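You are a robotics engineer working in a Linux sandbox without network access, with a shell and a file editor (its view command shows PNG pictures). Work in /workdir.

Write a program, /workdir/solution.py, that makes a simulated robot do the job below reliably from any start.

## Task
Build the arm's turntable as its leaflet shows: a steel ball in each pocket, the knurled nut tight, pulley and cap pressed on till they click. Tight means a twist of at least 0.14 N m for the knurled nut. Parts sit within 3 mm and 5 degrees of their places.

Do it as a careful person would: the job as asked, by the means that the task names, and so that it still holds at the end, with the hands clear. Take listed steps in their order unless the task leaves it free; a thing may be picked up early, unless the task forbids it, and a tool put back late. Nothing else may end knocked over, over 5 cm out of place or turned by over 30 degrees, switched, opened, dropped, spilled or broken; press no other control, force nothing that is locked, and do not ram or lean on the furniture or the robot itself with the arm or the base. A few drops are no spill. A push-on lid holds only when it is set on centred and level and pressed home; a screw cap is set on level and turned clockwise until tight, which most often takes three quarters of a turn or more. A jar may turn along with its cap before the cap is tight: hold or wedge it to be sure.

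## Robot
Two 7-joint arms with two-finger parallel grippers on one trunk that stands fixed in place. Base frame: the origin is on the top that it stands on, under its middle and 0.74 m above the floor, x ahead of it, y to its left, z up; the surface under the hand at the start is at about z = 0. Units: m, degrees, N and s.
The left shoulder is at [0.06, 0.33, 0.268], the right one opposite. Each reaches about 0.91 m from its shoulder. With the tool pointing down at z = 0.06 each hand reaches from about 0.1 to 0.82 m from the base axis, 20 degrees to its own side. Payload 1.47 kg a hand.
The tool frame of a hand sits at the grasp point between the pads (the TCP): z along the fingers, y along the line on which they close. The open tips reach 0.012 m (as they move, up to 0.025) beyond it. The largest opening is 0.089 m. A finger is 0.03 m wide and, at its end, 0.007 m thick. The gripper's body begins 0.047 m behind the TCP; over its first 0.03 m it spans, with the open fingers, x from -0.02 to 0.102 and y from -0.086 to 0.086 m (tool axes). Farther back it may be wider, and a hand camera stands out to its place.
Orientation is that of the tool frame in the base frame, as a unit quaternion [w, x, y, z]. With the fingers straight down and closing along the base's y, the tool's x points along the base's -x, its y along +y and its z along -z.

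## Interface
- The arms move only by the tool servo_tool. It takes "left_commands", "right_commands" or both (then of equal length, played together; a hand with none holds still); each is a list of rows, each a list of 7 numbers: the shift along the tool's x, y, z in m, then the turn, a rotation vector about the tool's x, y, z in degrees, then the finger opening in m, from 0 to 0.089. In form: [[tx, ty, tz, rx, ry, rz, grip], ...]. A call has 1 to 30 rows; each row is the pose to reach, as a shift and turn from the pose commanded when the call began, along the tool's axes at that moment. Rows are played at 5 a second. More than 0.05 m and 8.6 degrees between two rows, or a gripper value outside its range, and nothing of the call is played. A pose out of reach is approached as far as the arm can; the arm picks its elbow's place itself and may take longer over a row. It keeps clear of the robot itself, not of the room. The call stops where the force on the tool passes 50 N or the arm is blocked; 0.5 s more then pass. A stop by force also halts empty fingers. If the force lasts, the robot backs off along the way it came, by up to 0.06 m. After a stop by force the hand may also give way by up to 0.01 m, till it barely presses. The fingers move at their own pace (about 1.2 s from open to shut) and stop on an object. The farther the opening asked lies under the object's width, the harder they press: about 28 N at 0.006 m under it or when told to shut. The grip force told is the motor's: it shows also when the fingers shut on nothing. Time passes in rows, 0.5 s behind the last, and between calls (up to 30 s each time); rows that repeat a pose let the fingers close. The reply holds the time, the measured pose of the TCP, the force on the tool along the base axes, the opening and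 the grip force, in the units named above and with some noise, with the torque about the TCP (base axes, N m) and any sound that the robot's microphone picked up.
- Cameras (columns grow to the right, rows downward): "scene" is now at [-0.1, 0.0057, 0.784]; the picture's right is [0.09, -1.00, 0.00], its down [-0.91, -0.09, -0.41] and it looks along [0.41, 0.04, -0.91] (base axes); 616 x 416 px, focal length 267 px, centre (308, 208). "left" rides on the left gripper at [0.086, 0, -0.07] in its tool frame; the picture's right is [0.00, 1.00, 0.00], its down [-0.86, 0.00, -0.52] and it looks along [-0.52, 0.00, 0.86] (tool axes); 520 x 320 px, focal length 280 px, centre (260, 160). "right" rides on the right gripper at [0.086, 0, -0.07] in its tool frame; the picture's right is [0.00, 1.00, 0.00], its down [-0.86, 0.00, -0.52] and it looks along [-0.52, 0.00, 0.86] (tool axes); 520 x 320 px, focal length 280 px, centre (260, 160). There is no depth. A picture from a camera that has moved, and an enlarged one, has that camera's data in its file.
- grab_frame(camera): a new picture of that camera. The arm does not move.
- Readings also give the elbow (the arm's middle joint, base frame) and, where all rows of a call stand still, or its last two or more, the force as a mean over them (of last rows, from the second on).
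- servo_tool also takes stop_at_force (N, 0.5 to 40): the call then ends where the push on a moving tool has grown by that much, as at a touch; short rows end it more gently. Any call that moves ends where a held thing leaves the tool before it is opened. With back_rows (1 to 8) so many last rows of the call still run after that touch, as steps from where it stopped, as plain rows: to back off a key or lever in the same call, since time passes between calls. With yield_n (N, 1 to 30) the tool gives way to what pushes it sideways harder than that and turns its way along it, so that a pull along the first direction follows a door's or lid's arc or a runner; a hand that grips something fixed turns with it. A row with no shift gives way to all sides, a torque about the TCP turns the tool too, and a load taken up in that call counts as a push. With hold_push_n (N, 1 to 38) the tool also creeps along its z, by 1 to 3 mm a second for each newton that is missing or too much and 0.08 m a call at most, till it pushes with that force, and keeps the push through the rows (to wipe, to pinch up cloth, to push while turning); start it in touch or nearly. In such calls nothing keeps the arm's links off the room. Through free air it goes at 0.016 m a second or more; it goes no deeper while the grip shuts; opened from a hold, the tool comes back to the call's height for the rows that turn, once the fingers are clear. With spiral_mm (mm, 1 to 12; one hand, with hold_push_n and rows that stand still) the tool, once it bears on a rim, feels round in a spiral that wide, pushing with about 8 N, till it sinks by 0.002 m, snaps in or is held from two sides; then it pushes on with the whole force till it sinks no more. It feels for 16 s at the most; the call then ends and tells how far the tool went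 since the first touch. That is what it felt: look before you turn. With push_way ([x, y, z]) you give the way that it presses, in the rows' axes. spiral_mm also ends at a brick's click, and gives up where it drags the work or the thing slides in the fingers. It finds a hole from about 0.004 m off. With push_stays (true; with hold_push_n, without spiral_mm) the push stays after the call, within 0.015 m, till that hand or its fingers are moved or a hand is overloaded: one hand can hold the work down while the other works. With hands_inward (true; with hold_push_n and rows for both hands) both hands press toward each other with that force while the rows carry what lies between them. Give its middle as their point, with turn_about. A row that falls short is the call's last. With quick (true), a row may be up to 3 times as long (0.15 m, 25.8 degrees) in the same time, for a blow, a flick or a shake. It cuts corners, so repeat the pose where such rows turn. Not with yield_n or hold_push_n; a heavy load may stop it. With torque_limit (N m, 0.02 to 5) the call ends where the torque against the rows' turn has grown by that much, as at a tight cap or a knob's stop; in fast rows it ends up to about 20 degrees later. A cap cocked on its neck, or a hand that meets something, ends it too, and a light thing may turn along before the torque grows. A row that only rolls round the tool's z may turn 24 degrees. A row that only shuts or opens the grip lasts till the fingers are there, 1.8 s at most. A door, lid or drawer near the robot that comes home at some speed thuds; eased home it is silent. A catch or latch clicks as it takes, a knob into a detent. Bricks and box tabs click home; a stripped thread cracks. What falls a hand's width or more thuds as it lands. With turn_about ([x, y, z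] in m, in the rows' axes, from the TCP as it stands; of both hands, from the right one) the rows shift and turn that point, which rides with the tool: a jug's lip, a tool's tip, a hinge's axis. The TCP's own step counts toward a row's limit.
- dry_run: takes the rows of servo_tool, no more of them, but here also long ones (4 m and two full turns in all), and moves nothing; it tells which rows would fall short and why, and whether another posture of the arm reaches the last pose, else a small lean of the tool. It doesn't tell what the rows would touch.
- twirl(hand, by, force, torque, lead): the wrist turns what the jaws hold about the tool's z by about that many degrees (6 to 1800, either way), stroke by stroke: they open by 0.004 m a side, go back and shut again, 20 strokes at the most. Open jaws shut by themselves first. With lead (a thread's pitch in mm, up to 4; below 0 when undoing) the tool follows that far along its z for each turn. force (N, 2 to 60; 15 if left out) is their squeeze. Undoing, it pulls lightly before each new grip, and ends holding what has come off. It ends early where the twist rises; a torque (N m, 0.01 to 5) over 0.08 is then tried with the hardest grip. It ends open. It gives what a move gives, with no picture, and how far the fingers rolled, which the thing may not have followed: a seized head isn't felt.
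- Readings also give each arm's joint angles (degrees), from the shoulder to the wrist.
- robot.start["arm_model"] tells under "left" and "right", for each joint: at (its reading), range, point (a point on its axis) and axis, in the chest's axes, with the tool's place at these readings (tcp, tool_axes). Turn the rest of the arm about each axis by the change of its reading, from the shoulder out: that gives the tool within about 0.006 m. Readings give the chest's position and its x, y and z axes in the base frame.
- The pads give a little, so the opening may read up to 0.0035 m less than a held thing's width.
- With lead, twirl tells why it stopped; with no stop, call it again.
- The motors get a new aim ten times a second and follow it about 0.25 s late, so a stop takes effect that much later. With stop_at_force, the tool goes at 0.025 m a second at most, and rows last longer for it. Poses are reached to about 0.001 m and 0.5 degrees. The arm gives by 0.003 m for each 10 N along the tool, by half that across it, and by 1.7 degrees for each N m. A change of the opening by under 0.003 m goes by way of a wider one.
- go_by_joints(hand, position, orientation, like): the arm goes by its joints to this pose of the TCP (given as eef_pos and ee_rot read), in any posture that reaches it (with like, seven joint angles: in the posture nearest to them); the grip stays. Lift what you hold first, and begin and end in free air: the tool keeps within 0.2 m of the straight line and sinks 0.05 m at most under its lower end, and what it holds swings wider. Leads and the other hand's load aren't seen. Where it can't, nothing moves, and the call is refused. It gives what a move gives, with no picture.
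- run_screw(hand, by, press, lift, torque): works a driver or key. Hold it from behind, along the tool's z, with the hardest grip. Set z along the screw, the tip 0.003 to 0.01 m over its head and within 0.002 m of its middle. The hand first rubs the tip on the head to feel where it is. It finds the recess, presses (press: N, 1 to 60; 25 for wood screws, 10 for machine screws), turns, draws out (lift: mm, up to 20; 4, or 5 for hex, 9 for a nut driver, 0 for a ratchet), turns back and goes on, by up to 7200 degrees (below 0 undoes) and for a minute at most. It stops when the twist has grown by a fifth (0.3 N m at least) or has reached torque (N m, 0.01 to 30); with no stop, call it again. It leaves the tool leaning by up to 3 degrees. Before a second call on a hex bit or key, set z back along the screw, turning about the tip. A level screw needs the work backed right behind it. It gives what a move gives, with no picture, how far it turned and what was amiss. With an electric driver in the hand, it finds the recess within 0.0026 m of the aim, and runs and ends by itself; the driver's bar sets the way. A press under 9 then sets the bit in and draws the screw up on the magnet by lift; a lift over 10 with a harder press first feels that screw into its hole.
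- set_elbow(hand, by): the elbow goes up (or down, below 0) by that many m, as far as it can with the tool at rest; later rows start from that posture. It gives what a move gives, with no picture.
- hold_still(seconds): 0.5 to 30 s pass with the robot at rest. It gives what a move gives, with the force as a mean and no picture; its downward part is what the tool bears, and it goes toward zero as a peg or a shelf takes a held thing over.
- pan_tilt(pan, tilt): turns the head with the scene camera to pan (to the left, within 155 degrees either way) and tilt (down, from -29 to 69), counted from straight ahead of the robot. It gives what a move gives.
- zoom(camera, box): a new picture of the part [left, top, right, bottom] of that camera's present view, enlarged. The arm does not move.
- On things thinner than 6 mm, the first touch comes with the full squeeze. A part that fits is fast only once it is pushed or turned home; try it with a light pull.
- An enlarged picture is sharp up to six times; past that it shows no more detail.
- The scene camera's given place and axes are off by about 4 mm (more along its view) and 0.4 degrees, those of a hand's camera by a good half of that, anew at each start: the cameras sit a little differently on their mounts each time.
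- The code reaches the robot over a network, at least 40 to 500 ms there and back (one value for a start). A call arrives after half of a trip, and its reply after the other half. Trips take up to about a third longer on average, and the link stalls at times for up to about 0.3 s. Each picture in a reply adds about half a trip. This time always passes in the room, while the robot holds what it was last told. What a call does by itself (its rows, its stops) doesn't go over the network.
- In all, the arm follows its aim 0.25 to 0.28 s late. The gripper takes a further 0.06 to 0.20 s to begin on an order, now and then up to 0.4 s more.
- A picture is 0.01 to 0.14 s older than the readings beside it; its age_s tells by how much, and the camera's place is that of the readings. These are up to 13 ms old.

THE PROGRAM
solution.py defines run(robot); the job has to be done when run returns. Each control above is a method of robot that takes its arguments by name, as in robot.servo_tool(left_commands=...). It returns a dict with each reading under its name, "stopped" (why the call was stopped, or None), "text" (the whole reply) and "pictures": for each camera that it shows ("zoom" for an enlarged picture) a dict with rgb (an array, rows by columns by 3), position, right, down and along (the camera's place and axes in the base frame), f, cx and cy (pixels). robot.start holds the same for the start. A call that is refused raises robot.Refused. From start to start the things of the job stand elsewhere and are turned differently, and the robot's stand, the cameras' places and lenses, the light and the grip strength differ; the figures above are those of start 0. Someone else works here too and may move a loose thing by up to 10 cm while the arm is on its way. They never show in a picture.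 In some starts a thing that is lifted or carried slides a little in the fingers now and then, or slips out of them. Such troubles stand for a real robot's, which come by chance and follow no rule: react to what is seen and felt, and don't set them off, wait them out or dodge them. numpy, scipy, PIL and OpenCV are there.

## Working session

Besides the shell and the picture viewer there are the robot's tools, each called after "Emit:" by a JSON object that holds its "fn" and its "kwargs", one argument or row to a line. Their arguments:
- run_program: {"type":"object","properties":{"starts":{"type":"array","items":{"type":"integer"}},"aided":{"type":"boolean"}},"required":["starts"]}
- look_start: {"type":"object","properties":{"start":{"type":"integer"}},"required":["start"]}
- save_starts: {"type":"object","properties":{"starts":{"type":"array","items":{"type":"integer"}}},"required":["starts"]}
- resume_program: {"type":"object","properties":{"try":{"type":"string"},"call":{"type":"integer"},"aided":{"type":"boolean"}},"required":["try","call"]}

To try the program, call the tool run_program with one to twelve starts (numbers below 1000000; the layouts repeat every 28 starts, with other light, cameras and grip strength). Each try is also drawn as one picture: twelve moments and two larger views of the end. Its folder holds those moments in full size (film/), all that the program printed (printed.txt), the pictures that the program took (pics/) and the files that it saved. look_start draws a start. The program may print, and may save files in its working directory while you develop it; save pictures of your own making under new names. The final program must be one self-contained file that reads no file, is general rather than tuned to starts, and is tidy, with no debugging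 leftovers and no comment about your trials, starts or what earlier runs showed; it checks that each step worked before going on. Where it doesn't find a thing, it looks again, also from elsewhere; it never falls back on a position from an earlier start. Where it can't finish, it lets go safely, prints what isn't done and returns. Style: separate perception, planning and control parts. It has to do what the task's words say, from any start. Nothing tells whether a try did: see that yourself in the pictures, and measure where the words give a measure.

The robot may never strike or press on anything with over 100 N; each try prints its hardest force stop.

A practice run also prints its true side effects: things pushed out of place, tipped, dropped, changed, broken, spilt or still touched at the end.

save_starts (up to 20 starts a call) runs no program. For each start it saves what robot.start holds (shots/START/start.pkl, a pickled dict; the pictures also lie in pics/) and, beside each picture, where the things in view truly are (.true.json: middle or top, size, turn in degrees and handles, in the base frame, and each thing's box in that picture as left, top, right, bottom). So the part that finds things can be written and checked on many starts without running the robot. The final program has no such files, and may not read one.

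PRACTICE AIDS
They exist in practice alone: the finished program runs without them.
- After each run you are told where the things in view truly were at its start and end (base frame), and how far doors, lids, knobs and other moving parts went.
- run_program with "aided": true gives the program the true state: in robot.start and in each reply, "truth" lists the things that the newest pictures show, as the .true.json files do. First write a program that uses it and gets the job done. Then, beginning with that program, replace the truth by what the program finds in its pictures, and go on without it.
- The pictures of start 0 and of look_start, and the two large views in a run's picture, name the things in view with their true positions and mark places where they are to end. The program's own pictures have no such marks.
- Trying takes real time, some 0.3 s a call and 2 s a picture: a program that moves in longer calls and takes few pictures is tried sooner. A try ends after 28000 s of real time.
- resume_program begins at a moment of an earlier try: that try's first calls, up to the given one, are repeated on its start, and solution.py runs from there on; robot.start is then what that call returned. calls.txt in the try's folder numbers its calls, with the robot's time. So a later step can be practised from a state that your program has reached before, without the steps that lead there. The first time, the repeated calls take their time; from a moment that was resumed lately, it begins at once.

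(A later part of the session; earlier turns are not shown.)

```bash
cd /workdir; cat src/40_planning.py src/50_control.py
```

```text
# ---------------------------------------------------------------- planning

CAMERA_MOUNT = Pose(np.array([0.0857, 0.0, -0.0695]),
                    Rotation.from_euler('YZ', [-31.13, 90], degrees=True).as_matrix())
WIDEST = 0.089
FINGER_CORNER = 0.014
HOVER = 0.11
YAWS = np.arange(0, 360, 15)
BACKDROP_ROWS = np.arange(-1.2, 1.2, 0.02)
BACKDROP_LEAN = np.radians(30)
ROBOT_CYLINDERS = np.array([   # x, y, radius, top: the mast and the arms' columns
    (0.0, 0.0, 0.05, 0.06), (0.05, 0.0, 0.032, 0.11), (-0.01, 0.0, 0.035, 0.25), (-0.045, 0.0, 0.04, 0.5),
    (-0.085, 0.0, 0.045, 0.85), (0.06, 0.33, 0.07, 0.03), (0.06, -0.33, 0.07, 0.03),
    (0.06, 0.33, 0.06, 0.34), (0.06, -0.33, 0.06, 0.34)])
MAST_CYLINDERS = ROBOT_CYLINDERS[:5]


class Kinematics:
    """Forward and closed-form inverse kinematics of one arm; angles in radians."""

    def __init__(self, model, chest):
        self.axes = unit(model['axis'])
        self.points = np.array(model['point']) + chest
        self.low, self.high = np.radians(model['range']).T
        turns, shifts = self.links(-np.radians(model['at']))
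        self.axes = turned(turns, self.axes)
        self.points = turned(turns, self.points) + shifts
        told = Pose(np.array(model['tcp']) + chest, from_rotvec(to_rotvec(np.array(model['tool_axes']).T)))
        self.tool = Pose(shifts[6], turns[6]) @ told
        self.shoulder = self.points[1]

    def links(self, q):
        """Turn (..., 7, 3, 3) and shift (..., 7, 3) of each link from its zero place."""
        turn, shift, turns, shifts = np.eye(3), np.zeros(3), [], []
        for i in range(7):
            joint = rotation(self.axes[i], q[..., i])
            shift = shift + turned(turn, self.points[i] - joint @ self.points[i])
            turn = turn @ joint
            turns.append(turn)
            shifts.append(shift)
        return np.stack(turns, -3), np.stack(shifts, -2)

    def forward(self, q):
        turns, shifts = self.links(q)
        return Pose(shifts[6], turns[6]) @ self.tool

    def joints(self, q):
        """The places (..., 4, 3) of the shoulder, the elbow and the two wrist joints."""
        turns, shifts = self.links(q)
        return (turned(turns, self.points) + shifts)[..., [1, 3, 4, 6], :]

    def inverse(self, pose):
        """All postures (n, 7) that reach a pose, sampled along the last joint."""
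        a, shoulder, elbow, wrist = self.axes, self.shoulder, self.points[3], self.points[4]
        q7 = np.tile(np.arange(self.low[6], self.high[6], np.radians(3)), 4)
        swing_side = np.repeat([1, -1, 1, -1], len(q7) // 4)
        lift_side = np.repeat([1, 1, -1, -1], len(q7) // 4)
        hand = pose @ self.tool.inverse()
        link6 = hand.axes @ rotation(a[6], -q7)
        reach = hand.place(self.points[6]) + link6 @ (wrist - self.points[6]) - shoulder
        upper, fore = shoulder - elbow, wrist - elbow
        bend = (upper @ upper + fore @ fore - dot(reach, reach)) / (2 * norm(upper) * norm(fore))
        q4 = angle_about(a[3], fore, upper) % (2 * np.pi) - np.arccos(np.clip(bend, -1, 1))
        joint4 = rotation(a[3], q4)
        line, straight = unit(reach), unit(joint4 @ fore - upper)
        pivot = unit(np.cross(straight, line))
        aim = rotation(pivot, angle_about(pivot, straight, line))
        axis5, axis6 = turned(aim, joint4 @ a[4]), link6 @ a[5]
        fixed = dot(line, axis5) * dot(line, axis6)
        cosine, sine = dot(axis5, axis6) - fixed, dot(np.cross(line, axis5), axis6)
        lean = -fixed / np.maximum(np.hypot(cosine, sine), 1e-9)
        link3 = rotation(line, np.arctan2(sine, cosine) + swing_side * np.arccos(np.clip(lean, -1, 1))) @ aim
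        axis2 = unit(np.cross(a[0], link3 @ a[2])) * lift_side[:, None]
        q1 = angle_about(a[0], a[1], axis2)
        q2 = angle_about(axis2, rotation(a[0], q1) @ a[2], link3 @ a[2])
        q3 = angle_about(link3 @ a[2], axis2, link3 @ a[1])
        link4 = link3 @ joint4
        q5 = angle_about(link4 @ a[4], link4 @ a[5], axis6)
        q6 = angle_about(axis6, link4 @ a[4], link6 @ a[4])
        q = np.stack([q1, q2, q3, q4, q5, q6, q7], -1)
        return q[(abs(bend) < 1) & (abs(lean) < 1) & np.all((q > self.low) & (q < self.high), -1)]

    def posture(self, pose, near):
        """The easiest posture for a pose, with the elbow up and the wrist not flipped, and its cost; inf if none."""
        q = self.inverse(pose)
        q = q[(abs(q[:, 2]) < 1.9) & (abs(q[:, 4]) < 1.9) & (q[:, 5] > 0.05)]
        if not len(q):
            return None, np.inf
        joints = self.joints(q)
        swing = dot(joints[:, 1] - self.shoulder, unit(np.cross(UP, joints[:, 3] - self.shoulder)))
        cost = 0.3 * (q[:, 2] ** 2 + q[:, 4] ** 2) + 20 * swing ** 2 + 0.25 * abs(q - near).max(1)
        cost += np.sum(ramp(np.minimum(q - self.low, self.high - q), 0.3, 0.0) ** 2, 1) * 3
        links = joints[:, :-1] + np.linspace(0, 1, 6)[:, None, None, None] * np.diff(joints, axis=1)
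        cost += 3 * ramp(q[:, 3], 0.7, 0.2) + 10 * ramp(cylinder_gap(links, MAST_CYLINDERS).min((0, 2)), 0.12, 0.05)
        gripper = pose.place([[0.0, 0.0, 0.0], [0.05, 0.0, -0.06], [0.0, 0.0, -0.2]])
        cost += 6 * ramp(apart(gripper, self.shoulder * [1, -1, 1]).min(), 0.23, 0.17)
        return q[cost.argmin()], float(cost.min())

    def resting(self, place, near):
        """The posture that has the hand upright at a place, with its last joint in the middle of its range."""
        return self.posture(Pose(place, hand_axes(self.bearing(place) + 180)), near)[0]

    def bearing(self, point):
        """The direction from the shoulder to a point, in degrees."""
        return np.degrees(np.arctan2(*(point - self.shoulder)[1::-1]))


def fingertip(opening):
    """How far the fingertips, which swing on their links, reach beyond the TCP."""
    return np.sqrt(0.055 ** 2 - (opening / 2 - 0.009035) ** 2) - 0.02974


def hand_boxes(opening):
    """The gripper as (corner, opposite corner, spacing of test points, comfortable gap), in the tool frame."""
    y, z = opening / 2, fingertip(opening)
    finger = [((-0.015, y, z - 0.012), (0.015, y + 0.007, z), 0.004, 0.004),
              ((-0.016, y, z - 0.04), (0.016, y + 0.007, z - 0.012), 0.009, 0.006),
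              ((-0.009, y + 0.007, z - 0.04), (0.009, y + 0.014, z - 0.006), 0.008, 0.004),
              ((-0.012, y + 0.002, z - 0.045), (0.012, y + 0.028, z - 0.032), 0.012, 0.008),
              ((-0.012, y + 0.002, z - 0.065), (0.012, y + 0.05, z - 0.045), 0.012, 0.012)]
    return [(np.multiply(low, (1, side, 1)), np.multiply(high, (1, side, 1)), spacing, gap)
            for side in (1, -1) for low, high, spacing, gap in finger] + [
        (np.array([-0.02, -0.086, -0.077]), np.array([0.102, 0.086, -0.047]), 0.016, 0.015),
        (np.array([-0.04, -0.04, -0.25]), np.array([0.04, 0.04, -0.1]), 0.04, 0.03)]


def hand_points(opening):
    """Test points on the gripper, each with the gap that is comfortable for it."""
    rows = []
    for low, high, spacing, gap in hand_boxes(opening):
        ticks = (np.linspace(a, b, int(np.ceil(abs(b - a) / spacing)) + 1) for a, b in zip(low, high))
        rows += [(*point, gap) for point in product(*ticks)]
    return np.array(rows)


def part_solids(part, pose, margin=0.001):
    """The corner points of each cylinder of a part."""
    return [pose.place(circle(radius + margin, np.array([[0], [top + margin]]), round_angles(20)).reshape(-1, 3))
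            for radius, top in part.body]


def part_cylinders(part, foot):
    return [(foot[0], foot[1], radius, foot[2] + top) for radius, top in part.body]


def cylinder_gap(points, cylinders):
    """Distance from each point to the nearest of upright cylinders (x, y, radius, top); below 0 inside one."""
    beside = np.hypot(points[..., :1] - cylinders[:, 0], points[..., 1:2] - cylinders[:, 1]) - cylinders[:, 2]
    above = points[..., 2:] - cylinders[:, 3]
    return np.where((beside > 0) & (above > 0), np.hypot(beside, above), np.maximum(beside, above)).min(-1)


@dataclass
class Obstacles:
    """Upright cylinders, the table, and the backdrop that leans back from a line on the table."""
    cylinders: np.ndarray
    front: np.ndarray

    def crowding(self, pose, points):
        """0 where the test points have room at a pose, 1 where one touches, more where it is inside something."""
        places, comfort = pose.place(points[:, :3]), points[:, 3]
        near = self.cylinders[apart(self.cylinders, pose.position) < self.cylinders[:, 2] + 0.2]
        gaps = places[:, 2] + 0.002
        if len(near):
            gaps = np.minimum(gaps, cylinder_gap(places, near))
        front = np.interp(places[:, 1], BACKDROP_ROWS, ndimage.minimum_filter1d(self.front, 3))
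        behind = (front - places[:, 0]) * np.cos(BACKDROP_LEAN) + places[:, 2] * np.sin(BACKDROP_LEAN)
        behind = np.minimum(behind, self.front.max() - places[:, 0])
        return max(0.0, np.max(1 - gaps / comfort), np.max(1 - behind / np.maximum(2 * comfort, 0.015)))


@dataclass(frozen=True, eq=False)
class Grip:
    """How a part sits in a hand: the hand's pitch with the part upright, and the part's middle in the tool frame."""
    part: Part
    pitch: float
    middle: np.ndarray

    def hand(self, foot, yaw):
        """The pose of the hand that has the part's foot at a place."""
        axes = hand_axes(yaw, self.pitch)
        return Pose(foot + self.part.height / 2 * UP - axes @ self.middle, axes)

    def held(self, hand):
        """The pose of the part in a hand."""
        axes = hand.axes @ hand_axes(0, self.pitch).T
        return Pose(hand.place(self.middle) - self.part.height / 2 * axes[:, 2], axes)

    def seen_at(self, foot, hand):
        """This grip with the part where it was seen to be."""
        return replace(self, middle=hand.local(foot + self.part.height / 2 * self.held(hand).axes[:, 2]))

    def points(self):
        """Test points on the hand and on the underside of what it holds."""
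        rim = circle(self.part.radius * np.array([[0.3], [0.65], [1]]), 0, round_angles(24)).reshape(-1, 3)
        rim = self.held(Pose(np.zeros(3))).place(rim)
        return np.vstack([hand_points(self.part.width), np.column_stack([rim, np.full(len(rim), 0.012)])])


def grips(part):
    """Ways to grip a part, with their costs: upright, off centre, or pitched with a corner of the fingers."""
    ways = [(0, 0.0, 0.0), (0, 0.008, 0.5), (0, -0.008, 0.5)]
    corner = 0.011 if part is WASHER else 0.008
    ways += [(pitch, np.sign(pitch) * corner, cost) for pitch, cost in ((12, 0.9), (-12, 0.9), (21, 1.4), (-21, 1.4), (30, 2.2))]
    for pitch, along, cost in ways:
        lowest = abs(np.sin(np.radians(pitch))) * (FINGER_CORNER - abs(along)) + max(part.tips - 0.002, 0)
        up = hand_axes(0, pitch)[2]
        crossing = np.array([along, 0.0, fingertip(part.width)])
        yield Grip(part, pitch, crossing + (part.height / 2 - max(part.tips, lowest)) * up), cost


def needs_fresh_grip(thing, grip):
    """The nut has to turn about the tool's axis, and the thin washer has to lie level and deep between the pads."""
    if thing.part is NUT:
        return bool(grip.pitch or norm(grip.middle[:2]) > 0.0025)
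    return thing.part is WASHER and bool(grip.pitch or thing.foot[2] > 0)


def approach_opening(part):
    return part.width + (0.006 if part is WASHER else 0.01)


@dataclass
class Choice:
    """A pose of a hand that is on offer, and what the planner found out about it."""
    pose: Pose
    cost: float
    yaw: float = 0.0
    grip: Grip = None
    crowding: float = None
    posture: np.ndarray = None


def ranked(kinematics, joints, choices, points, obstacles, backed=0.0):
    """The choices in reach, best first by room and posture. With backed, the posture is for a pose that far back."""
    queue = sorted((choice.cost, number, choice) for number, choice in enumerate(choices))
    while queue:
        _, number, choice = heappop(queue)
        if choice.posture is not None:
            yield choice
            continue
        if choice.crowding is None:
            choice.crowding = obstacles.crowding(choice.pose, points)
            choice.cost += 3 * choice.crowding ** 2 + 6 * (choice.crowding > 1)
        else:
            choice.posture, effort = kinematics.posture(choice.pose, joints)
            if backed and effort < np.inf:
                choice.posture, effort_behind = kinematics.posture(choice.pose.backed(backed), joints)
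                effort = max(effort, effort_behind)
            choice.cost += effort
        if choice.cost < 30:
            heappush(queue, (choice.cost, number, choice))


def degrees_apart(a, b, period=360):
    return abs((a - b + period / 2) % period - period / 2)


def grasp_choices(thing):
    for (grip, cost), yaw in product(grips(thing.part), YAWS):
        tries = sum(degrees_apart(yaw, tried, 180) < 25 for tried in thing.tried_yaws)
        yield Choice(grip.hand(thing.foot, yaw), cost + 2 * tries + 2 * needs_fresh_grip(thing, grip), yaw, grip)


def placing_choices(grip, foot):
    """Poses that set a held part down; a ball can be turned any way."""
    for pitch, yaw in product((0, 12, 24) if grip.part is BALL else (grip.pitch,), YAWS):
        way = replace(grip, pitch=pitch)
        yield Choice(way.hand(foot, yaw), pitch / 15, yaw, way)


def viewing_choices(target, distance, wished_yaw=None, wished_pitch=0):
    """Poses from which the camera sees a target clear of the fingers."""
    sight = np.array([-np.sin(np.radians(20)), 0.0, np.cos(np.radians(20))])
    for pitch, yaw in product((-15, 0, 15), YAWS):
        axes = hand_axes(yaw, pitch)
        cost = abs(pitch - wished_pitch) / 15 + (0 if wished_yaw is None else degrees_apart(yaw, wished_yaw) / 25)
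        yield Choice(Pose(target - axes @ (CAMERA_MOUNT.position + distance * sight), axes), cost, yaw)


def joint_route(kinematics, start, goal, points, obstacles, depth=3):
    """Postures to go through, so that straight moves of the joints neither stray, sink far, nor hit anything."""
    poses = [kinematics.forward(start + share * (goal - start)) for share in np.linspace(0, 1, 21)]
    crowding = [obstacles.crowding(pose, points) for pose in poses]
    places = np.array([pose.position for pose in poses])
    sinking = min(places[0, 2], places[-1, 2]) - places[:, 2].min()
    via = None
    if depth and (max(crowding) > max(0.05, crowding[0], crowding[-1]) or sinking > 0.025):
        into_the_open = [np.clip(0.36 - places[10, 0], -0.08, 0.08), 0, max(0.06, sinking + 0.05)]
        via, _ = kinematics.posture(poses[10].shifted(into_the_open), (start + goal) / 2)
    if via is None and depth and norm(places - np.linspace(places[0], places[-1], 21)).max() > 0.15:
        via = (start + goal) / 2
    if via is None:
        return [goal]
    return (joint_route(kinematics, start, via, points, obstacles, depth - 1)
            + joint_route(kinematics, via, goal, points, obstacles, depth - 1))


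def carrying_routes(kinematics, start, goal, points, obstacles):
< truncated lines 302-379 >
...np.array([[0], [min(top, 0.3)]]), round_angles(16)).reshape(-1, 3)
                         for x, y, radius, top in ROBOT_CYLINDERS]

    def note(self, view, centre, half, close):
        """Take in the loose parts that a view shows. A close view also overrules what was seen before."""
        view = view.without(self.fixed_solids())
        found = detect(view, at_height(centre, 0), half, [part for part in ORDER if part not in self.mounted] + [TRAY_RING])
        earlier = [old for old in self.things if not old.stray]
        in_plain_sight = [old for old in earlier if close and np.all(abs(old.foot - centre)[:2] < half - 0.005)
                          and view.sees(old.foot + circle(old.part.radius + 0.008, 0, round_angles(12))).mean() > 0.7]
        for thing in found:
            if thing.part is not TRAY_RING and on_tray(view, thing):
                thing.foot = seen_higher(view.pose.position, thing, TRAY_TOP)
            there = [old for old in earlier if apart(old.foot, thing.foot) < thing.part.radius + 0.005
                     and (old.part is TRAY_RING) == (thing.part is TRAY_RING)]
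            same = min((old for old in there if old.part is thing.part), default=None,
                       key=lambda old: apart(old.foot, thing.foot))
            if same:
                earlier.remove(same)
                same.foot = thing.foot if close or thing.score > same.score else same.foot
                same.score = thing.score if same in in_plain_sight else max(same.score, thing.score)
            elif all(old in in_plain_sight or old.score < thing.score for old in there):
                self.things.append(thing)
        self.things = [thing for thing in self.things if thing not in earlier or thing not in in_plain_sight]
        self.looks.append((view.sees(self.cells()) & np.all(abs(self.cells() - centre)[:, :2] < half, 1)) * (1 + close))

    def doubt(self, thing):
        """Put a thing at the back of the queue, and remember to look at it again."""
        thing.doubts += 1
        self.lost.append(thing)

    def next_lead(self, part, stray):
        """Take the latest thing of a kind off the list of those to be looked for."""
        lead = next((thing for thing in reversed(self.lost) if thing.part is part and thing.stray == stray), None)
        self.lost = [thing for thing in self.lost if thing is not lead]
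        return lead

    def candidates(self, part, least):
        """The things that are believed to be of a kind, the least troublesome first."""
        def trouble(thing):
            return 4 * ramp(thing.belief, 0.9, 0.5) + apart(thing.foot, self.turntable) + 0.5 * len(thing.tried_arms) - thing.stray
        return sorted((thing for thing in self.things if thing.part is part and thing.belief >= least), key=trouble)

    def cells(self, spacing=0.05):
        """A grid over the work area."""
        return np.array([(x, self.turntable[1] + y, 0.0)
                         for x, y in product(np.arange(0.05, 0.61, spacing), np.arange(-0.45, 0.46, spacing))])

    def least_seen(self):
        """The middle of the patch of the work area that has been looked at least."""
        cells = self.cells()
        unseen = 0.3 ** sum(self.looks, np.zeros(len(cells))) * (cylinder_gap(cells, ROBOT_CYLINDERS) > 0.01)
        unseen *= (apart(cells, self.turntable) > 0.08) * (cells[:, 0] < np.interp(cells[:, 1], BACKDROP_ROWS, self.front))
        unseen *= ramp(apart(cells, self.turntable), 0.7, 0.3)
        return cells[np.argmax((apart(cells[:, None], cells) < 0.13) @ unseen)]

    def free_spots(self, view, part, hand):
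        """Places to set a part down, the handiest first: where a view shows bare table, or a part was taken from."""
        cylinders = self.obstacles().cylinders
        patch = circle((part.radius + 0.012) * np.array([[0.3], [0.65], [1]]), 0, round_angles(20)).reshape(-1, 3)

        def bother(spot):
            return (apart(spot, hand) + 3 * ramp(apart(spot, self.turntable), 0.2, 0.5) + ramp(spot[0], 0.2, 0.1)
                    + ramp(cylinder_gap(spot, ROBOT_CYLINDERS), 0.2, 0.1) + ramp(cylinder_gap(spot, cylinders) - part.radius, 0.06, 0))

        bare = [spot for spot in self.cells(0.025) if cylinder_gap(spot, cylinders) > part.radius + 0.025
                and view.sees(spot + patch).all() and view.mean('wood', spot + patch) > 0.93]
        vacated = [thing.foot for thing in self.taken if thing.foot[2] == 0 and thing.part.radius >= part.radius
                   and cylinder_gap(thing.foot, cylinders) > part.radius]
        return sorted(bare, key=bother)[:45:3] + sorted(vacated, key=bother)


# ---------------------------------------------------------------- control

class Mishap(Exception):
    """A step did not come off, and may be tried again."""


class Refusal(Mishap):
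    """The robot would not make a move."""


class Stuck(Exception):
    """The job cannot be finished."""


def zoom_box(camera, pose, target, radius):
    """The part of a camera's picture that shows a ball of that radius round a target."""
    size = np.array(camera['rgb'].shape[1::-1])
    local = pose.local(target)
    middle = np.array([camera['cx'], camera['cy']]) + camera['f'] * local[:2] / local[2]
    half = size * np.clip(camera['f'] * radius / local[2] / size[1], 0.085, 0.5)
    middle = np.clip(middle, half, size - half)
    return [int(round(edge)) for edge in (*(middle - half), *(middle + half))]


class Arm:
    """One arm with its gripper and camera. Its poses are in the frame that its camera has measured."""

    def __init__(self, robot, side):
        self.robot, self.side, self.readings = robot, side, robot.start
        self.kinematics = Kinematics(robot.start['arm_model'][side], np.array(robot.start['chest position']))
        self.lens = robot.start['pictures'][side]
        self.wood = None
        self.camera_error, self.frame_error, self.reading_error = Pose(np.zeros(3)), np.zeros(3), np.zeros(3)
        self.aim, self.grip_order = self.read_pose(), WIDEST
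        self.holding, self.parked, self.calibrated, self.sounds = None, False, False, ''

    def call(self, control, **arguments):
        try:
            self.readings = getattr(self.robot, control)(**arguments)
        except self.robot.Refused as refusal:
            raise Refusal(f'the {self.side} arm refused: {refusal}') from refusal
        self.sounds += str(self.readings.get('heard') or '')
        self.parked = False

    def read(self, name):
        return np.array(self.readings[f'{self.side}_{name}'])

    def read_pose(self):
        w, x, y, z = self.read('ee_rot')
        return Pose(self.read('eef_pos'), Rotation.from_quat([x, y, z, w]).as_matrix())

    @property
    def pose(self):
        return self.read_pose().shifted(-self.reading_error)

    @property
    def joints(self):
        return np.radians(self.read('joint angles'))

    @property
    def opening(self):
        return float(self.read('opening'))

    def reluctance(self):
        """The cost of using this arm rather than the other."""
        return 0.7 * self.parked + 6 * (not self.calibrated)

    def points(self):
        return self.holding.points() if self.holding else hand_points(self.opening)

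    def rows(self, poses, step):
        """The commanded pose of each row of a move through poses."""
        aims = [self.aim]
        for pose in poses:
            last, goal = aims[-1], pose.shifted(self.reading_error)
            count = int(max(norm(goal.position - last.position) / step, last.turn_to(goal) / 8.3)) + 1
            aims += [last.toward(goal, k / count) for k in range(1, count + 1)]
        return aims[1:]

    def commands(self, aims):
        rows = [[*self.aim.local(aim.position), *np.degrees(to_rotvec(self.aim.axes.T @ aim.axes)), self.grip_order]
                for aim in aims]
        return {f'{self.side}_commands': np.array(rows).tolist()}

    def reaches(self, poses):
        aims = self.rows(poses, 0.06)
        return 'fall short' not in self.robot.dry_run(**self.commands(aims[::-len(aims) // 30][::-1]))['text']

    def play(self, aims, **options):
        """Play rows, and keep track of the commanded pose that the next rows count from; tells if all went well."""
        for first in range(0, len(aims), 30):
            batch = aims[first:first + 30]
            self.call('servo_tool', **self.commands(batch), **options)
            reached = self.read_pose()
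            arrived = norm(reached.position - batch[-1].position) < 0.004 and reached.turn_to(batch[-1]) < 3
            if self.readings['stopped'] or not arrived or 'hold_push_n' in options:
                self.aim = reached
                return False
            self.aim = batch[-1].toward(reached, 0.25)
        return True

    def move(self, *poses, step=0.035):
        """Move through free air."""
        for _ in range(2):
            aims = self.rows(poses, step)
            if self.play(aims + aims[-1:]):
                return
            if self.readings['stopped'] or norm(self.pose.position - poses[-1].position) > 0.02:
                break
            poses = poses[-1:]
        raise Mishap(f"the {self.side} hand did not get there ({self.readings['stopped'] or 'out of reach'})")

    def feel_to(self, pose, force, step=0.002):
        """Move until a touch; tells whether there was one."""
        return not self.play(self.rows([pose], step), stop_at_force=force)

    def way_up(self, rise):
        """A pose so much higher: straight up, or back along the fingers where the arm would meet itself."""
        above = self.pose.raised(rise)
        return above if self.reaches([above]) else self.pose.backed(rise / -self.pose.axes[2, 2])

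    def push_down(self, force, seconds=1.0, **options):
        way = self.aim.axes.T @ -UP
        self.play([self.aim] * int(5 * seconds), hold_push_n=force, push_way=way.tolist(), **options)

    def set_fingers(self, opening):
        self.grip_order = float(np.clip(opening, 0, WIDEST))
        self.call('servo_tool', **self.commands([self.aim]))

    def grips(self, part):
        return -0.0045 < self.opening - part.width < 0.003

    def go_by_joints(self, goal, obstacles):
        for posture in joint_route(self.kinematics, self.joints, goal, self.points(), obstacles):
            pose = self.kinematics.forward(posture)
            x, y, z, w = Rotation.from_matrix(pose.axes).as_quat().tolist()
            self.call('go_by_joints', hand=self.side, position=pose.position.tolist(), orientation=[w, x, y, z],
                      like=np.degrees(posture).tolist())
            self.aim = self.read_pose() if self.readings['stopped'] else pose
            if self.readings['stopped']:
                raise Mishap(f"the {self.side} arm was stopped ({self.readings['stopped']})")

    def travel(self, posture, obstacles):
        """Go to a posture at a safe height: directly, or else by way of the open space before the shoulder."""
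        if self.pose.position[2] < 0.125:
            self.move(self.way_up(0.135 - self.pose.position[2]))
        try:
            self.go_by_joints(posture, obstacles)
        except Refusal:
            open_space = self.kinematics.shoulder * [1, 0.6, 1] + [0.32, 0, 0.05]
            self.go_by_joints(self.kinematics.resting(open_space, posture), obstacles)
            self.go_by_joints(posture, obstacles)

    def carry(self, goals, obstacles):
        """Carry the held part to the first of some poses that it can be got to, low and straight if possible."""
        goals = [goal for goal in goals if obstacles.crowding(goal, self.points()) < 0.8]
        for goal in goals:
            for route in carrying_routes(self.kinematics, self.pose, goal, self.points(), obstacles):
                if self.reaches(route):
                    self.move(*route, step=0.02)
                    return goal
        for goal in goals:
            posture, _ = self.kinematics.posture(goal.raised(0.07), self.joints)
            if posture is not None:
                self.travel(posture, obstacles)
                self.move(goal)
                return goal
        raise Mishap(f'the {self.side} hand cannot carry it there')

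    def twirl(self, **options):
        self.call('twirl', hand=self.side, **options)
        self.aim, self.grip_order = self.read_pose(), min(self.opening, WIDEST)
        return self.readings['text']

    def best(self, choices, points, obstacles, backed=0.0):
        return next(ranked(self.kinematics, self.joints, choices, points, obstacles, backed), None)

    def look(self, target=None, radius=0.0):
        """A view from the hand, enlarged on a target if one is given, with the fingers masked out."""
        if target is None or self.wood is None:
            picture = self.robot.grab_frame(camera=self.side)['pictures'][self.side]
            self.wood = commonest_chroma(picture['rgb']) if self.wood is None else self.wood
        if target is not None:
            box = zoom_box(self.lens, self.pose @ CAMERA_MOUNT, target, radius)
            picture = self.robot.zoom(camera=self.side, box=box)['pictures']['zoom']
        view = View(picture, self.wood)
        view.pose = (view.told @ self.camera_error).shifted(-self.frame_error)
        hand = (view.told @ CAMERA_MOUNT.inverse()).shifted(-self.frame_error)
        self.reading_error = self.read('eef_pos') - hand.position
        fingers = [hand.place(list(product(*zip(low, high)))) for low, high, *_ in hand_boxes(self.opening)[:-2]]
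        return view.without(fingers)

    def held_solids(self):
        return part_solids(self.holding.part, self.holding.held(self.pose), 0.003) if self.holding else []

    def solids(self):
        """The corner points of the arm's links, its gripper and its load."""
        places = [at_height(self.kinematics.shoulder, 0), *self.kinematics.joints(self.joints), self.pose.position]
        cube = 0.055 * np.array(list(product((-1, 1), repeat=3)))
        return [np.vstack([a + cube, b + cube]) for a, b in zip(places, places[1:])] + self.held_solids()


class Head:
    """The scene camera, which starts out aimed at the work."""

    def __init__(self, robot, arms):
        self.robot, self.arms, self.lens = robot, arms, robot.start['pictures']['scene']
        rows, columns = self.lens['rgb'].shape[:2]
        self.wood = commonest_chroma(self.lens['rgb'][rows // 4:3 * rows // 4, columns // 4:3 * columns // 4])
        self.pose, self.frame_error = View(self.lens, self.wood).pose, np.zeros(3)

    def aim(self):
        return self.pose.position - self.pose.axes[:, 2] * self.pose.position[2] / self.pose.axes[2, 2]

    def look(self, target, radius):
        box = zoom_box(self.lens, self.pose, target, radius)
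        view = View(self.robot.zoom(camera='scene', box=box)['pictures']['zoom'], self.wood)
        view.pose = view.told.shifted(-self.frame_error)
        return view.without([solid for arm in self.arms for solid in arm.solids()])
```

```bash
cd /workdir; sed -n 295,385p src/40_planning.py
```

```text
    if via is None:
        return [goal]
    return (joint_route(kinematics, start, via, points, obstacles, depth - 1)
            + joint_route(kinematics, via, goal, points, obstacles, depth - 1))


def carrying_routes(kinematics, start, goal, points, obstacles):
    """Clear routes of poses, as low as may be, that turn the wrist the way its joint allows."""
    (yaw, pitch), (goal_yaw, goal_pitch) = yaw_and_pitch(start.axes), yaw_and_pitch(goal.axes)
    bearing, goal_bearing = kinematics.bearing(start.position), kinematics.bearing(goal.position)
    turn = (goal_yaw - goal_bearing) % 360 - (yaw - bearing) % 360 + goal_bearing - bearing
    if degrees_apart(yaw, goal_yaw) < 20:
        turn = (goal_yaw - yaw + 180) % 360 - 180
    bearable = np.clip(max(obstacles.crowding(end, points) for end in (start, goal)), 0.05, 0.6)
    lowest = min(start.position[2], goal.position[2])
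    for bulge, lift in ((0.0, 0.0), (0.08, 0.0), (0.16, 0.0), (-0.08, 0.0), (0.0, 0.09), (0.16, 0.09)):
        length = apart(start.position, goal.position) + 2 * abs(bulge)
        route = []
        for share in np.linspace(0, 1, int(max(length / 0.02, abs(turn) / 5, abs(goal_pitch - pitch) / 4)) + 2):
            place = at_height(start.toward(goal, share).position, 0) + [bulge * np.sin(np.pi * share), 0, 0]
            done = ramp(share, 0.2, 0.8) if bulge else share
            pose = Pose(place, hand_axes(yaw + done * turn, pitch + done * (goal_pitch - pitch)))
            raised = (pose.raised(z) for z in np.arange(lowest + lift, 0.3, 0.012))
            route.append(next((pose for pose in raised if obstacles.crowding(pose, points) <= bearable), None))
            if route[-1] is None:
                break
        else:
            heights = ndimage.maximum_filter1d([pose.position[2] for pose in route], 3)
            yield [Pose(at_height(pose.position, z), pose.axes) for pose, z in zip(route, heights)] + [goal]


class Bench:
    """What is known of the table: the loose parts, the backdrop, and the turntable with what is on it."""

    def __init__(self, middle):
        self.turntable, self.mounted = middle, []
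        self.pockets, self.filled = None, np.zeros(POCKETS, bool)
        self.things, self.lost, self.taken = [], [], []
        self.front = np.full(len(BACKDROP_ROWS), 0.65)
        self.looks = []

    def seat(self, part):
        return self.turntable + part.seat * UP

    def pocket(self, index):
        return self.turntable + circle(POCKET_CIRCLE, BALL.seat, self.pockets[index])

    def landmark(self):
        """The large part by which the turntable is best seen."""
        return next((part for part in (PLATTER, CAGE) if part in self.mounted), BASE)

    def assembled(self):
        balls = [Thing(BALL, self.pocket(index)) for index in np.flatnonzero(self.filled)]
        return [Thing(part, self.seat(part)) for part in self.mounted if part is not BALL] + balls

    def top(self):
        return max(thing.foot[2] + thing.part.height for thing in self.assembled())

    def settle(self, thing):
        """A part seen at a rough height, set on the surface that it seems to lie on; None if it cannot be there."""
        part, foot = thing.part, thing.foot
        if part is WASHER and apart(foot, self.turntable) < 0.007 and foot[2] > part.seat:
            return replace(thing, stray=True)
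        others = self.assembled() + [other for other in self.things if other.belief > 0.8 and not other.stray]
        solid = np.array([cylinder for other in others for cylinder in part_cylinders(other.part, other.foot)
                          if part.radius < 0.02 or cylinder[2] > 0.06])
        if cylinder_gap(foot + part.height / 2 * UP, solid) < 0.25 * part.height:
            return None
        if part is BALL and (apart(foot, self.turntable) < 0.028 or foot[2] > 0.035
                             or min(apart(foot, self.pocket(index)) for index in range(POCKETS)) < 0.009):
            return None
        tops = np.append(0.0, solid[apart(solid, foot) < solid[:, 2] + part.radius, 3])
        nearest = tops[abs(tops - foot[2]).argmin()]
        height = nearest if abs(nearest - foot[2]) < 0.004 or len(tops) == 1 else foot[2]
        return Thing(part, at_height(foot, height), stray=bool(height > 0))

    def obstacles(self, but=None, turntable=True):
        things = [thing for thing in self.things if thing is not but] + (self.assembled() if turntable else [])
        cylinders = [cylinder for thing in things for cylinder in part_cylinders(thing.part, thing.foot)]
        return Obstacles(np.array([*ROBOT_CYLINDERS, *cylinders]), self.front)

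    def fixed_solids(self):
        """The corner points of what hides loose parts: the turntable, the mast and the columns."""
        solids = [solid for thing in self.assembled() for solid in part_solids(thing.part, Pose(thing.foot), 0.003)]
        return solids + [[x, y, 0] + circle(radius, np.array([[0], [min(top, 0.3)]]), round_angles(16)).reshape(-1, 3)
                         for x, y, radius, top in ROBOT_CYLINDERS]

    def note(self, view, centre, half, close):
        """Take in the loose parts that a view shows. A close view also overrules what was seen before."""
        view = view.without(self.fixed_solids())
        found = detect(view, at_height(centre, 0), half, [part for part in ORDER if part not in self.mounted] + [TRAY_RING])
```

```bash
cd /workdir; sed -n 1,290p src/60_job.py
```

```text
# ---------------------------------------------------------------- the job

PARKING = np.array([(0.30, 0.50, 0.35), (0.08, 0.70, 0.35)])   # for the left hand; mirrored for the right
CALIBRATION_VIEWS = ((60, 0, 0.21), (120, 15, 0.33), (180, -15, 0.22), (240, 0, 0.33), (300, 15, 0.21))
SQUEEZE = 0.007
BALL_RELEASE = 0.0085
NUT_TORQUE = 0.2
CLICKING = {PULLEY: 0.05, CAP: 0.0}   # with the opening at which the fingertips bear on their tops


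class Scout:
    """Moves the cameras about to find the turntable and the parts."""

    def __init__(self, robot):
        self.arms = [Arm(robot, side) for side in ('left', 'right')]
        self.head = Head(robot, self.arms)
        self.bench = Bench(self.head.aim())

    def park(self, arm):
        if arm.parked:
            return
        usual, further = PARKING * [1, np.sign(arm.kinematics.shoulder[1]), 1]
        place = usual if apart(usual, self.bench.turntable) > 0.33 else further
        arm.travel(arm.kinematics.resting(place, arm.joints), self.bench.obstacles())
        arm.parked = True

    def make_way_for(self, arm):
        for other in self.arms:
            if other is not arm:
                self.park(other)

    def view_from_above(self, target, distance, arms=None, **wishes):
        """Bring a hand's camera to face a target; tells which hand."""
        obstacles = self.bench.obstacles()
        offers = [(arm, arm.best(viewing_choices(target, distance, **wishes), arm.points(), obstacles))
                  for arm in arms or self.arms]
        offers = [(arm, choice) for arm, choice in offers if choice and choice.crowding < 0.7]
        if not offers:
            raise Mishap('no hand can look there')
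        arm, choice = min(offers, key=lambda offer: offer[1].cost + offer[0].reluctance())
        self.make_way_for(arm)
        arm.travel(choice.posture, obstacles)
        return arm

    def get_bearings(self):
        """Find the base and the backdrop, true up the cameras on the base, and take stock of the parts."""
        bench = self.bench
        self.make_way_for(None)
        bench.front = backdrop_front(self.head.look(bench.turntable, 0.6), BACKDROP_ROWS)
        seen = detect(self.head.look(bench.turntable, 0.28), bench.turntable, 0.3, [BASE])
        if seen:
            bench.turntable = seen[0].foot
        else:
            self.sweep_for_turntable()
        bench.mounted.append(BASE)
        for arm in sorted(self.arms, key=lambda arm: apart(arm.kinematics.shoulder, bench.turntable)):
            self.calibrate(arm)
        if seen and apart(seen[0].foot, bench.turntable) < 0.02:
            self.head.frame_error = seen[0].foot - bench.turntable
        self.survey()

    def sweep_for_turntable(self):
        bench, part = self.bench, self.bench.landmark()
        for place in sorted(bench.cells(0.18), key=lambda place: apart(place, bench.turntable)):
            with suppress(Mishap):
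                arm = self.view_from_above(place, 0.4, [arm for arm in self.arms if arm.holding])
                seen = detect(arm.look().without(arm.held_solids()), place + part.seat * UP, 0.2, [part])
                if seen:
                    bench.turntable = at_height(seen[0].foot, 0)
                    return
        raise Stuck('the turntable is nowhere to be seen')

    def sight_turntable(self, arm):
        """A view of the turntable and the foot that it shows; Mishap, with its new place noted, if it has moved."""
        bench, part = self.bench, self.bench.landmark()
        view, guess = arm.look(bench.seat(part), 0.08).without(arm.held_solids()), Pose(bench.seat(part))
        pose, support = fit(view, part, guess, 0.005) if arm.calibrated else fit_at_any_distance(view, part, guess)
        if support > part.crisp:
            return view, pose.position - part.seat * UP
        seen = detect(arm.look().without(arm.held_solids()), bench.seat(part), 0.14, [part])
        if seen:
            bench.turntable = at_height(seen[0].foot, 0)
        else:
            self.sweep_for_turntable()
        raise Mishap('the turntable was not where it had been')

    def calibrate(self, arm):
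        """Measure how the camera sits on the hand, and the base's place, from views all round the base."""
        bench = self.bench
        for offset in (0, 20, -20):
            sightings = []
            for turn, pitch, distance in CALIBRATION_VIEWS:
                yaw = arm.kinematics.bearing(bench.turntable) + turn + offset
                with suppress(Mishap):
                    self.view_from_above(bench.turntable, distance, [arm], wished_yaw=yaw, wished_pitch=pitch)
                    sightings.append(self.sight_turntable(arm))
            if len(sightings) < 4:
                continue
            error, foot, misfit = calibrate(*zip(*sightings))
            if misfit < 0.6:
                if not any(other.calibrated for other in self.arms) or apart(foot, bench.turntable) > 0.004:
                    bench.turntable = at_height(foot, 0)
                arm.camera_error, arm.frame_error, arm.calibrated = error, foot - bench.turntable, True
                return

    def survey(self):
        """Look over the work area with the scene camera, piece by piece."""
        self.make_way_for(None)
        for x, y in product((0.17, 0.47), (-0.3, 0.0, 0.3)):
            centre = np.array([x, self.bench.turntable[1] + y, 0.0])
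            self.bench.note(self.head.look(centre, 0.19), centre, 0.16, close=False)

    def look_round(self, place, yaw=None):
        """Look at the table round a place with a hand's camera."""
        place = at_height(place, 0)
        try:
            arm = self.view_from_above(place, 0.33, wished_yaw=yaw, wished_pitch=-15)
        except Mishap:
            self.bench.looks.append(2 * (apart(self.bench.cells(), place) < 0.1))
        else:
            self.bench.note(arm.look(place, 0.16), place, 0.15, close=True)

    def circle_round(self, place, pitch):
        """Face a place from three sides with one hand's camera, pausing at each."""
        arm = min(self.arms, key=lambda arm: apart(arm.kinematics.shoulder, place) + 0.2 * arm.reluctance())
        for turn in (180, 60, 300):
            with suppress(Mishap):
                self.view_from_above(place, 0.24, [arm], wished_yaw=arm.kinematics.bearing(place) + turn, wished_pitch=pitch)
                yield arm

    def follow_turntable(self, arm):
        """Look at the turntable and take in how far it has crept."""
        view, foot = self.sight_turntable(arm)
        exact = self.bench.landmark() is BASE or apart(foot, self.bench.turntable) > 0.0012
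        self.bench.turntable = at_height(foot if exact else (foot + self.bench.turntable) / 2, 0)
        return view

    def look_for_stray(self, part, place):
        """Look for a part that may have fallen on to the turntable or on to other things."""
        bench, middle, views = self.bench, at_height(place, 0.03), []
        tried = [yaw for thing in bench.things if thing.stray for yaw in thing.tried_yaws]
        bench.things = [thing for thing in bench.things if not thing.stray]
        at_turntable = apart(place, bench.turntable) < 0.01
        for arm in self.circle_round(middle, 0):
            if at_turntable and part is BALL:
                self.count_balls(self.follow_turntable(arm))
            views.append(arm.look(middle, 0.1 + part.radius))
        if len(views) < 2:
            return
        height = height_on_spindle(views, part, bench.turntable) if at_turntable and part is not BALL else None
        if height is not None:
            found = [Thing(part, at_height(bench.turntable, height), stray=True)]
        else:
            found = [thing for thing in map(bench.settle, detect_at_any_height(views, middle, part)) if thing]
        bench.things += [replace(thing, tried_yaws=tried) for thing in found[:1]]

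    def count_balls(self, view):
        """Take in which pockets hold a ball; tells which ones the view shows."""
        bench = self.bench
        bench.pockets = pocket_angles(view, bench.turntable, bench.pockets)
        verdicts = [holds_ball(view, bench.pocket(index)) for index in range(POCKETS)]
        shown = np.array([verdict is not None for verdict in verdicts])
        bench.filled = np.where(shown, np.array(verdicts, bool), bench.filled)
        return shown

    def track_down(self, fallen):
        bench, part, before = self.bench, fallen.part, list(self.bench.things)
        self.look_round(fallen.foot)
        found = any(thing not in before for thing in bench.candidates(part, 0.9))
        if apart(fallen.foot, bench.turntable) < 0.11 + part.radius and (part is BALL or not found):
            self.look_for_stray(part, bench.turntable)
            found = any(thing not in before for thing in bench.candidates(part, 0.9))
        if not found and apart(fallen.foot, bench.turntable) > 0.08:
            self.look_for_stray(part, fallen.foot)

    def search(self, part):
        """Look ever wider for a part, pausing between looks: where it was lost, from the head, then all over."""
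        bench = self.bench
        while fallen := bench.next_lead(part, stray=True):
            self.track_down(fallen)
        yield
        for yaw in (None, 90, 270):
            while missed := bench.next_lead(part, stray=False):
                yield self.look_round(missed.foot, yaw)
            yield self.survey()
            for doubtful in bench.candidates(part, 0.0)[:3]:
                yield self.look_round(doubtful.foot, yaw)
            for _ in range(8):
                yield self.look_round(bench.least_seen(), yaw)
            if any(thing.part is part for thing in bench.taken):
                yield self.look_for_stray(part, bench.turntable)

    def find(self, part):
        """A thing of that kind, with more doubt allowed the longer the search goes on; None if no more is needed."""
        for looks, _ in enumerate(self.search(part)):
            if part is BALL and self.bench.filled.all():
                return None
            if candidates := self.bench.candidates(part, 0.9 - 0.01 * looks):
                return candidates[0]
        raise Stuck(f'no {part.name} is to be seen')


class Builder(Scout):
    """Fetches the parts and fits them."""

    def plan_grasp(self, arm, thing):
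        points = hand_points(approach_opening(thing.part))
        return arm.best(grasp_choices(thing), points, self.bench.obstacles(but=thing), backed=HOVER)

    def plan_placing(self, arm, grip, foot):
        points = hand_points(grip.part.width + 0.006)
        return arm.best(placing_choices(grip, foot), points, self.bench.obstacles(turntable=grip.part is BALL))

    def best_arm(self, thing):
        """The arm that can best take a thing, and if possible also fit it."""
        costs = {}
        for arm in self.arms:
            if grasp := self.plan_grasp(arm, thing):
                placing = self.plan_placing(arm, grasp.grip, self.bench.turntable + 0.1 * UP)
                costs[arm] = grasp.cost + (placing.cost if placing else 8) + arm.reluctance() + 2 * thing.tried_arms.count(arm)
        if not costs:
            self.bench.doubt(thing)
            raise Mishap('it lies out of reach')
        return min(costs, key=costs.get)

    def approach(self, arm, thing):
        """Bring the open fingers close over a thing, looking twice on the way; tells the grasp."""
        bench, part, expected = self.bench, thing.part, min(thing.score, 0.85) - 0.05
        choice = self.plan_grasp(arm, thing)
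        try:
            arm.travel(choice.posture, bench.obstacles())
        except Refusal:
            thing.tried_yaws.append(choice.yaw)
            raise
        arm.set_fingers(approach_opening(part))
        if thing.stray:
            arm.move(choice.pose.backed(0.04))
            return choice
        view, known = arm.look(thing.foot, part.radius + 0.05), list(bench.things)
        bench.note(view, thing.foot, 0.065, close=True)
        tray = on_tray(view, thing)
        pose, support = fit(view, part, Pose(thing.foot), 0.006)
        if thing not in bench.things or thing.score < expected:
            if part is BALL or support < part.crisp:
                thing.tried_yaws.append(choice.yaw)
                bench.lost.append(thing)
                raise Mishap('it was not where it had been seen')
            bench.things, thing.score = known, expected + 0.05   # the outline shows, so it is glare that hides the colour
        thing.foot = pose.position if support > part.crisp else thing.foot
        sightings = [(view.pose.position, thing.foot)]
        for _ in range(3):
            choice = self.plan_grasp(arm, thing)
            if choice is None or choice.crowding > 1.1 + 0.2 * len(thing.tried_arms):
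                raise Mishap('the fingers have no room round it')
            if arm.pose.turn_to(choice.pose) > 3:
                arm.travel(choice.posture, bench.obstacles())
            arm.move(choice.pose.backed(0.04))
            view, planned = arm.look(thing.foot, part.radius + 0.012), thing.foot
            pose, support = fit(view, part, Pose(planned), 0.007)
            if support < part.crisp:
                bench.doubt(thing)
                raise Mishap('its outline does not show where it should')
            thing.foot = pose.position
            sightings.append((view.pose.position, pose.position))
            height = height_on_tray(part, triangulate(part, sightings, planned)[2]) if tray else 0.0
            thing.foot = seen_higher(view.pose.position, thing, height)
            if norm(thing.foot - planned) < 0.0025:
                break
        return replace(choice, pose=choice.grip.hand(thing.foot, choice.yaw))

    def grasp(self, arm, thing):
        """Close the fingers on a thing; tells the yaw of the hand."""
        part = thing.part
        self.make_way_for(arm)
        thing.tried_arms.append(arm)
        choice = self.approach(arm, thing)
        thing.tried_yaws.append(choice.yaw)
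        goal = choice.pose.raised(-0.0015 if part is WASHER else 0)
        if not arm.reaches([goal]):
            raise Mishap('the hand cannot come down on it that way')
        arm.feel_to(goal, 3)
        met = norm(arm.pose.position - choice.pose.position) > (0.006 if thing.stray else 0.003)
        if not met:
            arm.set_fingers(part.width - SQUEEZE)
        if met or not arm.grips(part):
            if thing.stray:
                self.bench.doubt(thing)
            raise Mishap('the fingers met something on the way down' if met else 'the fingers did not close on it')
```

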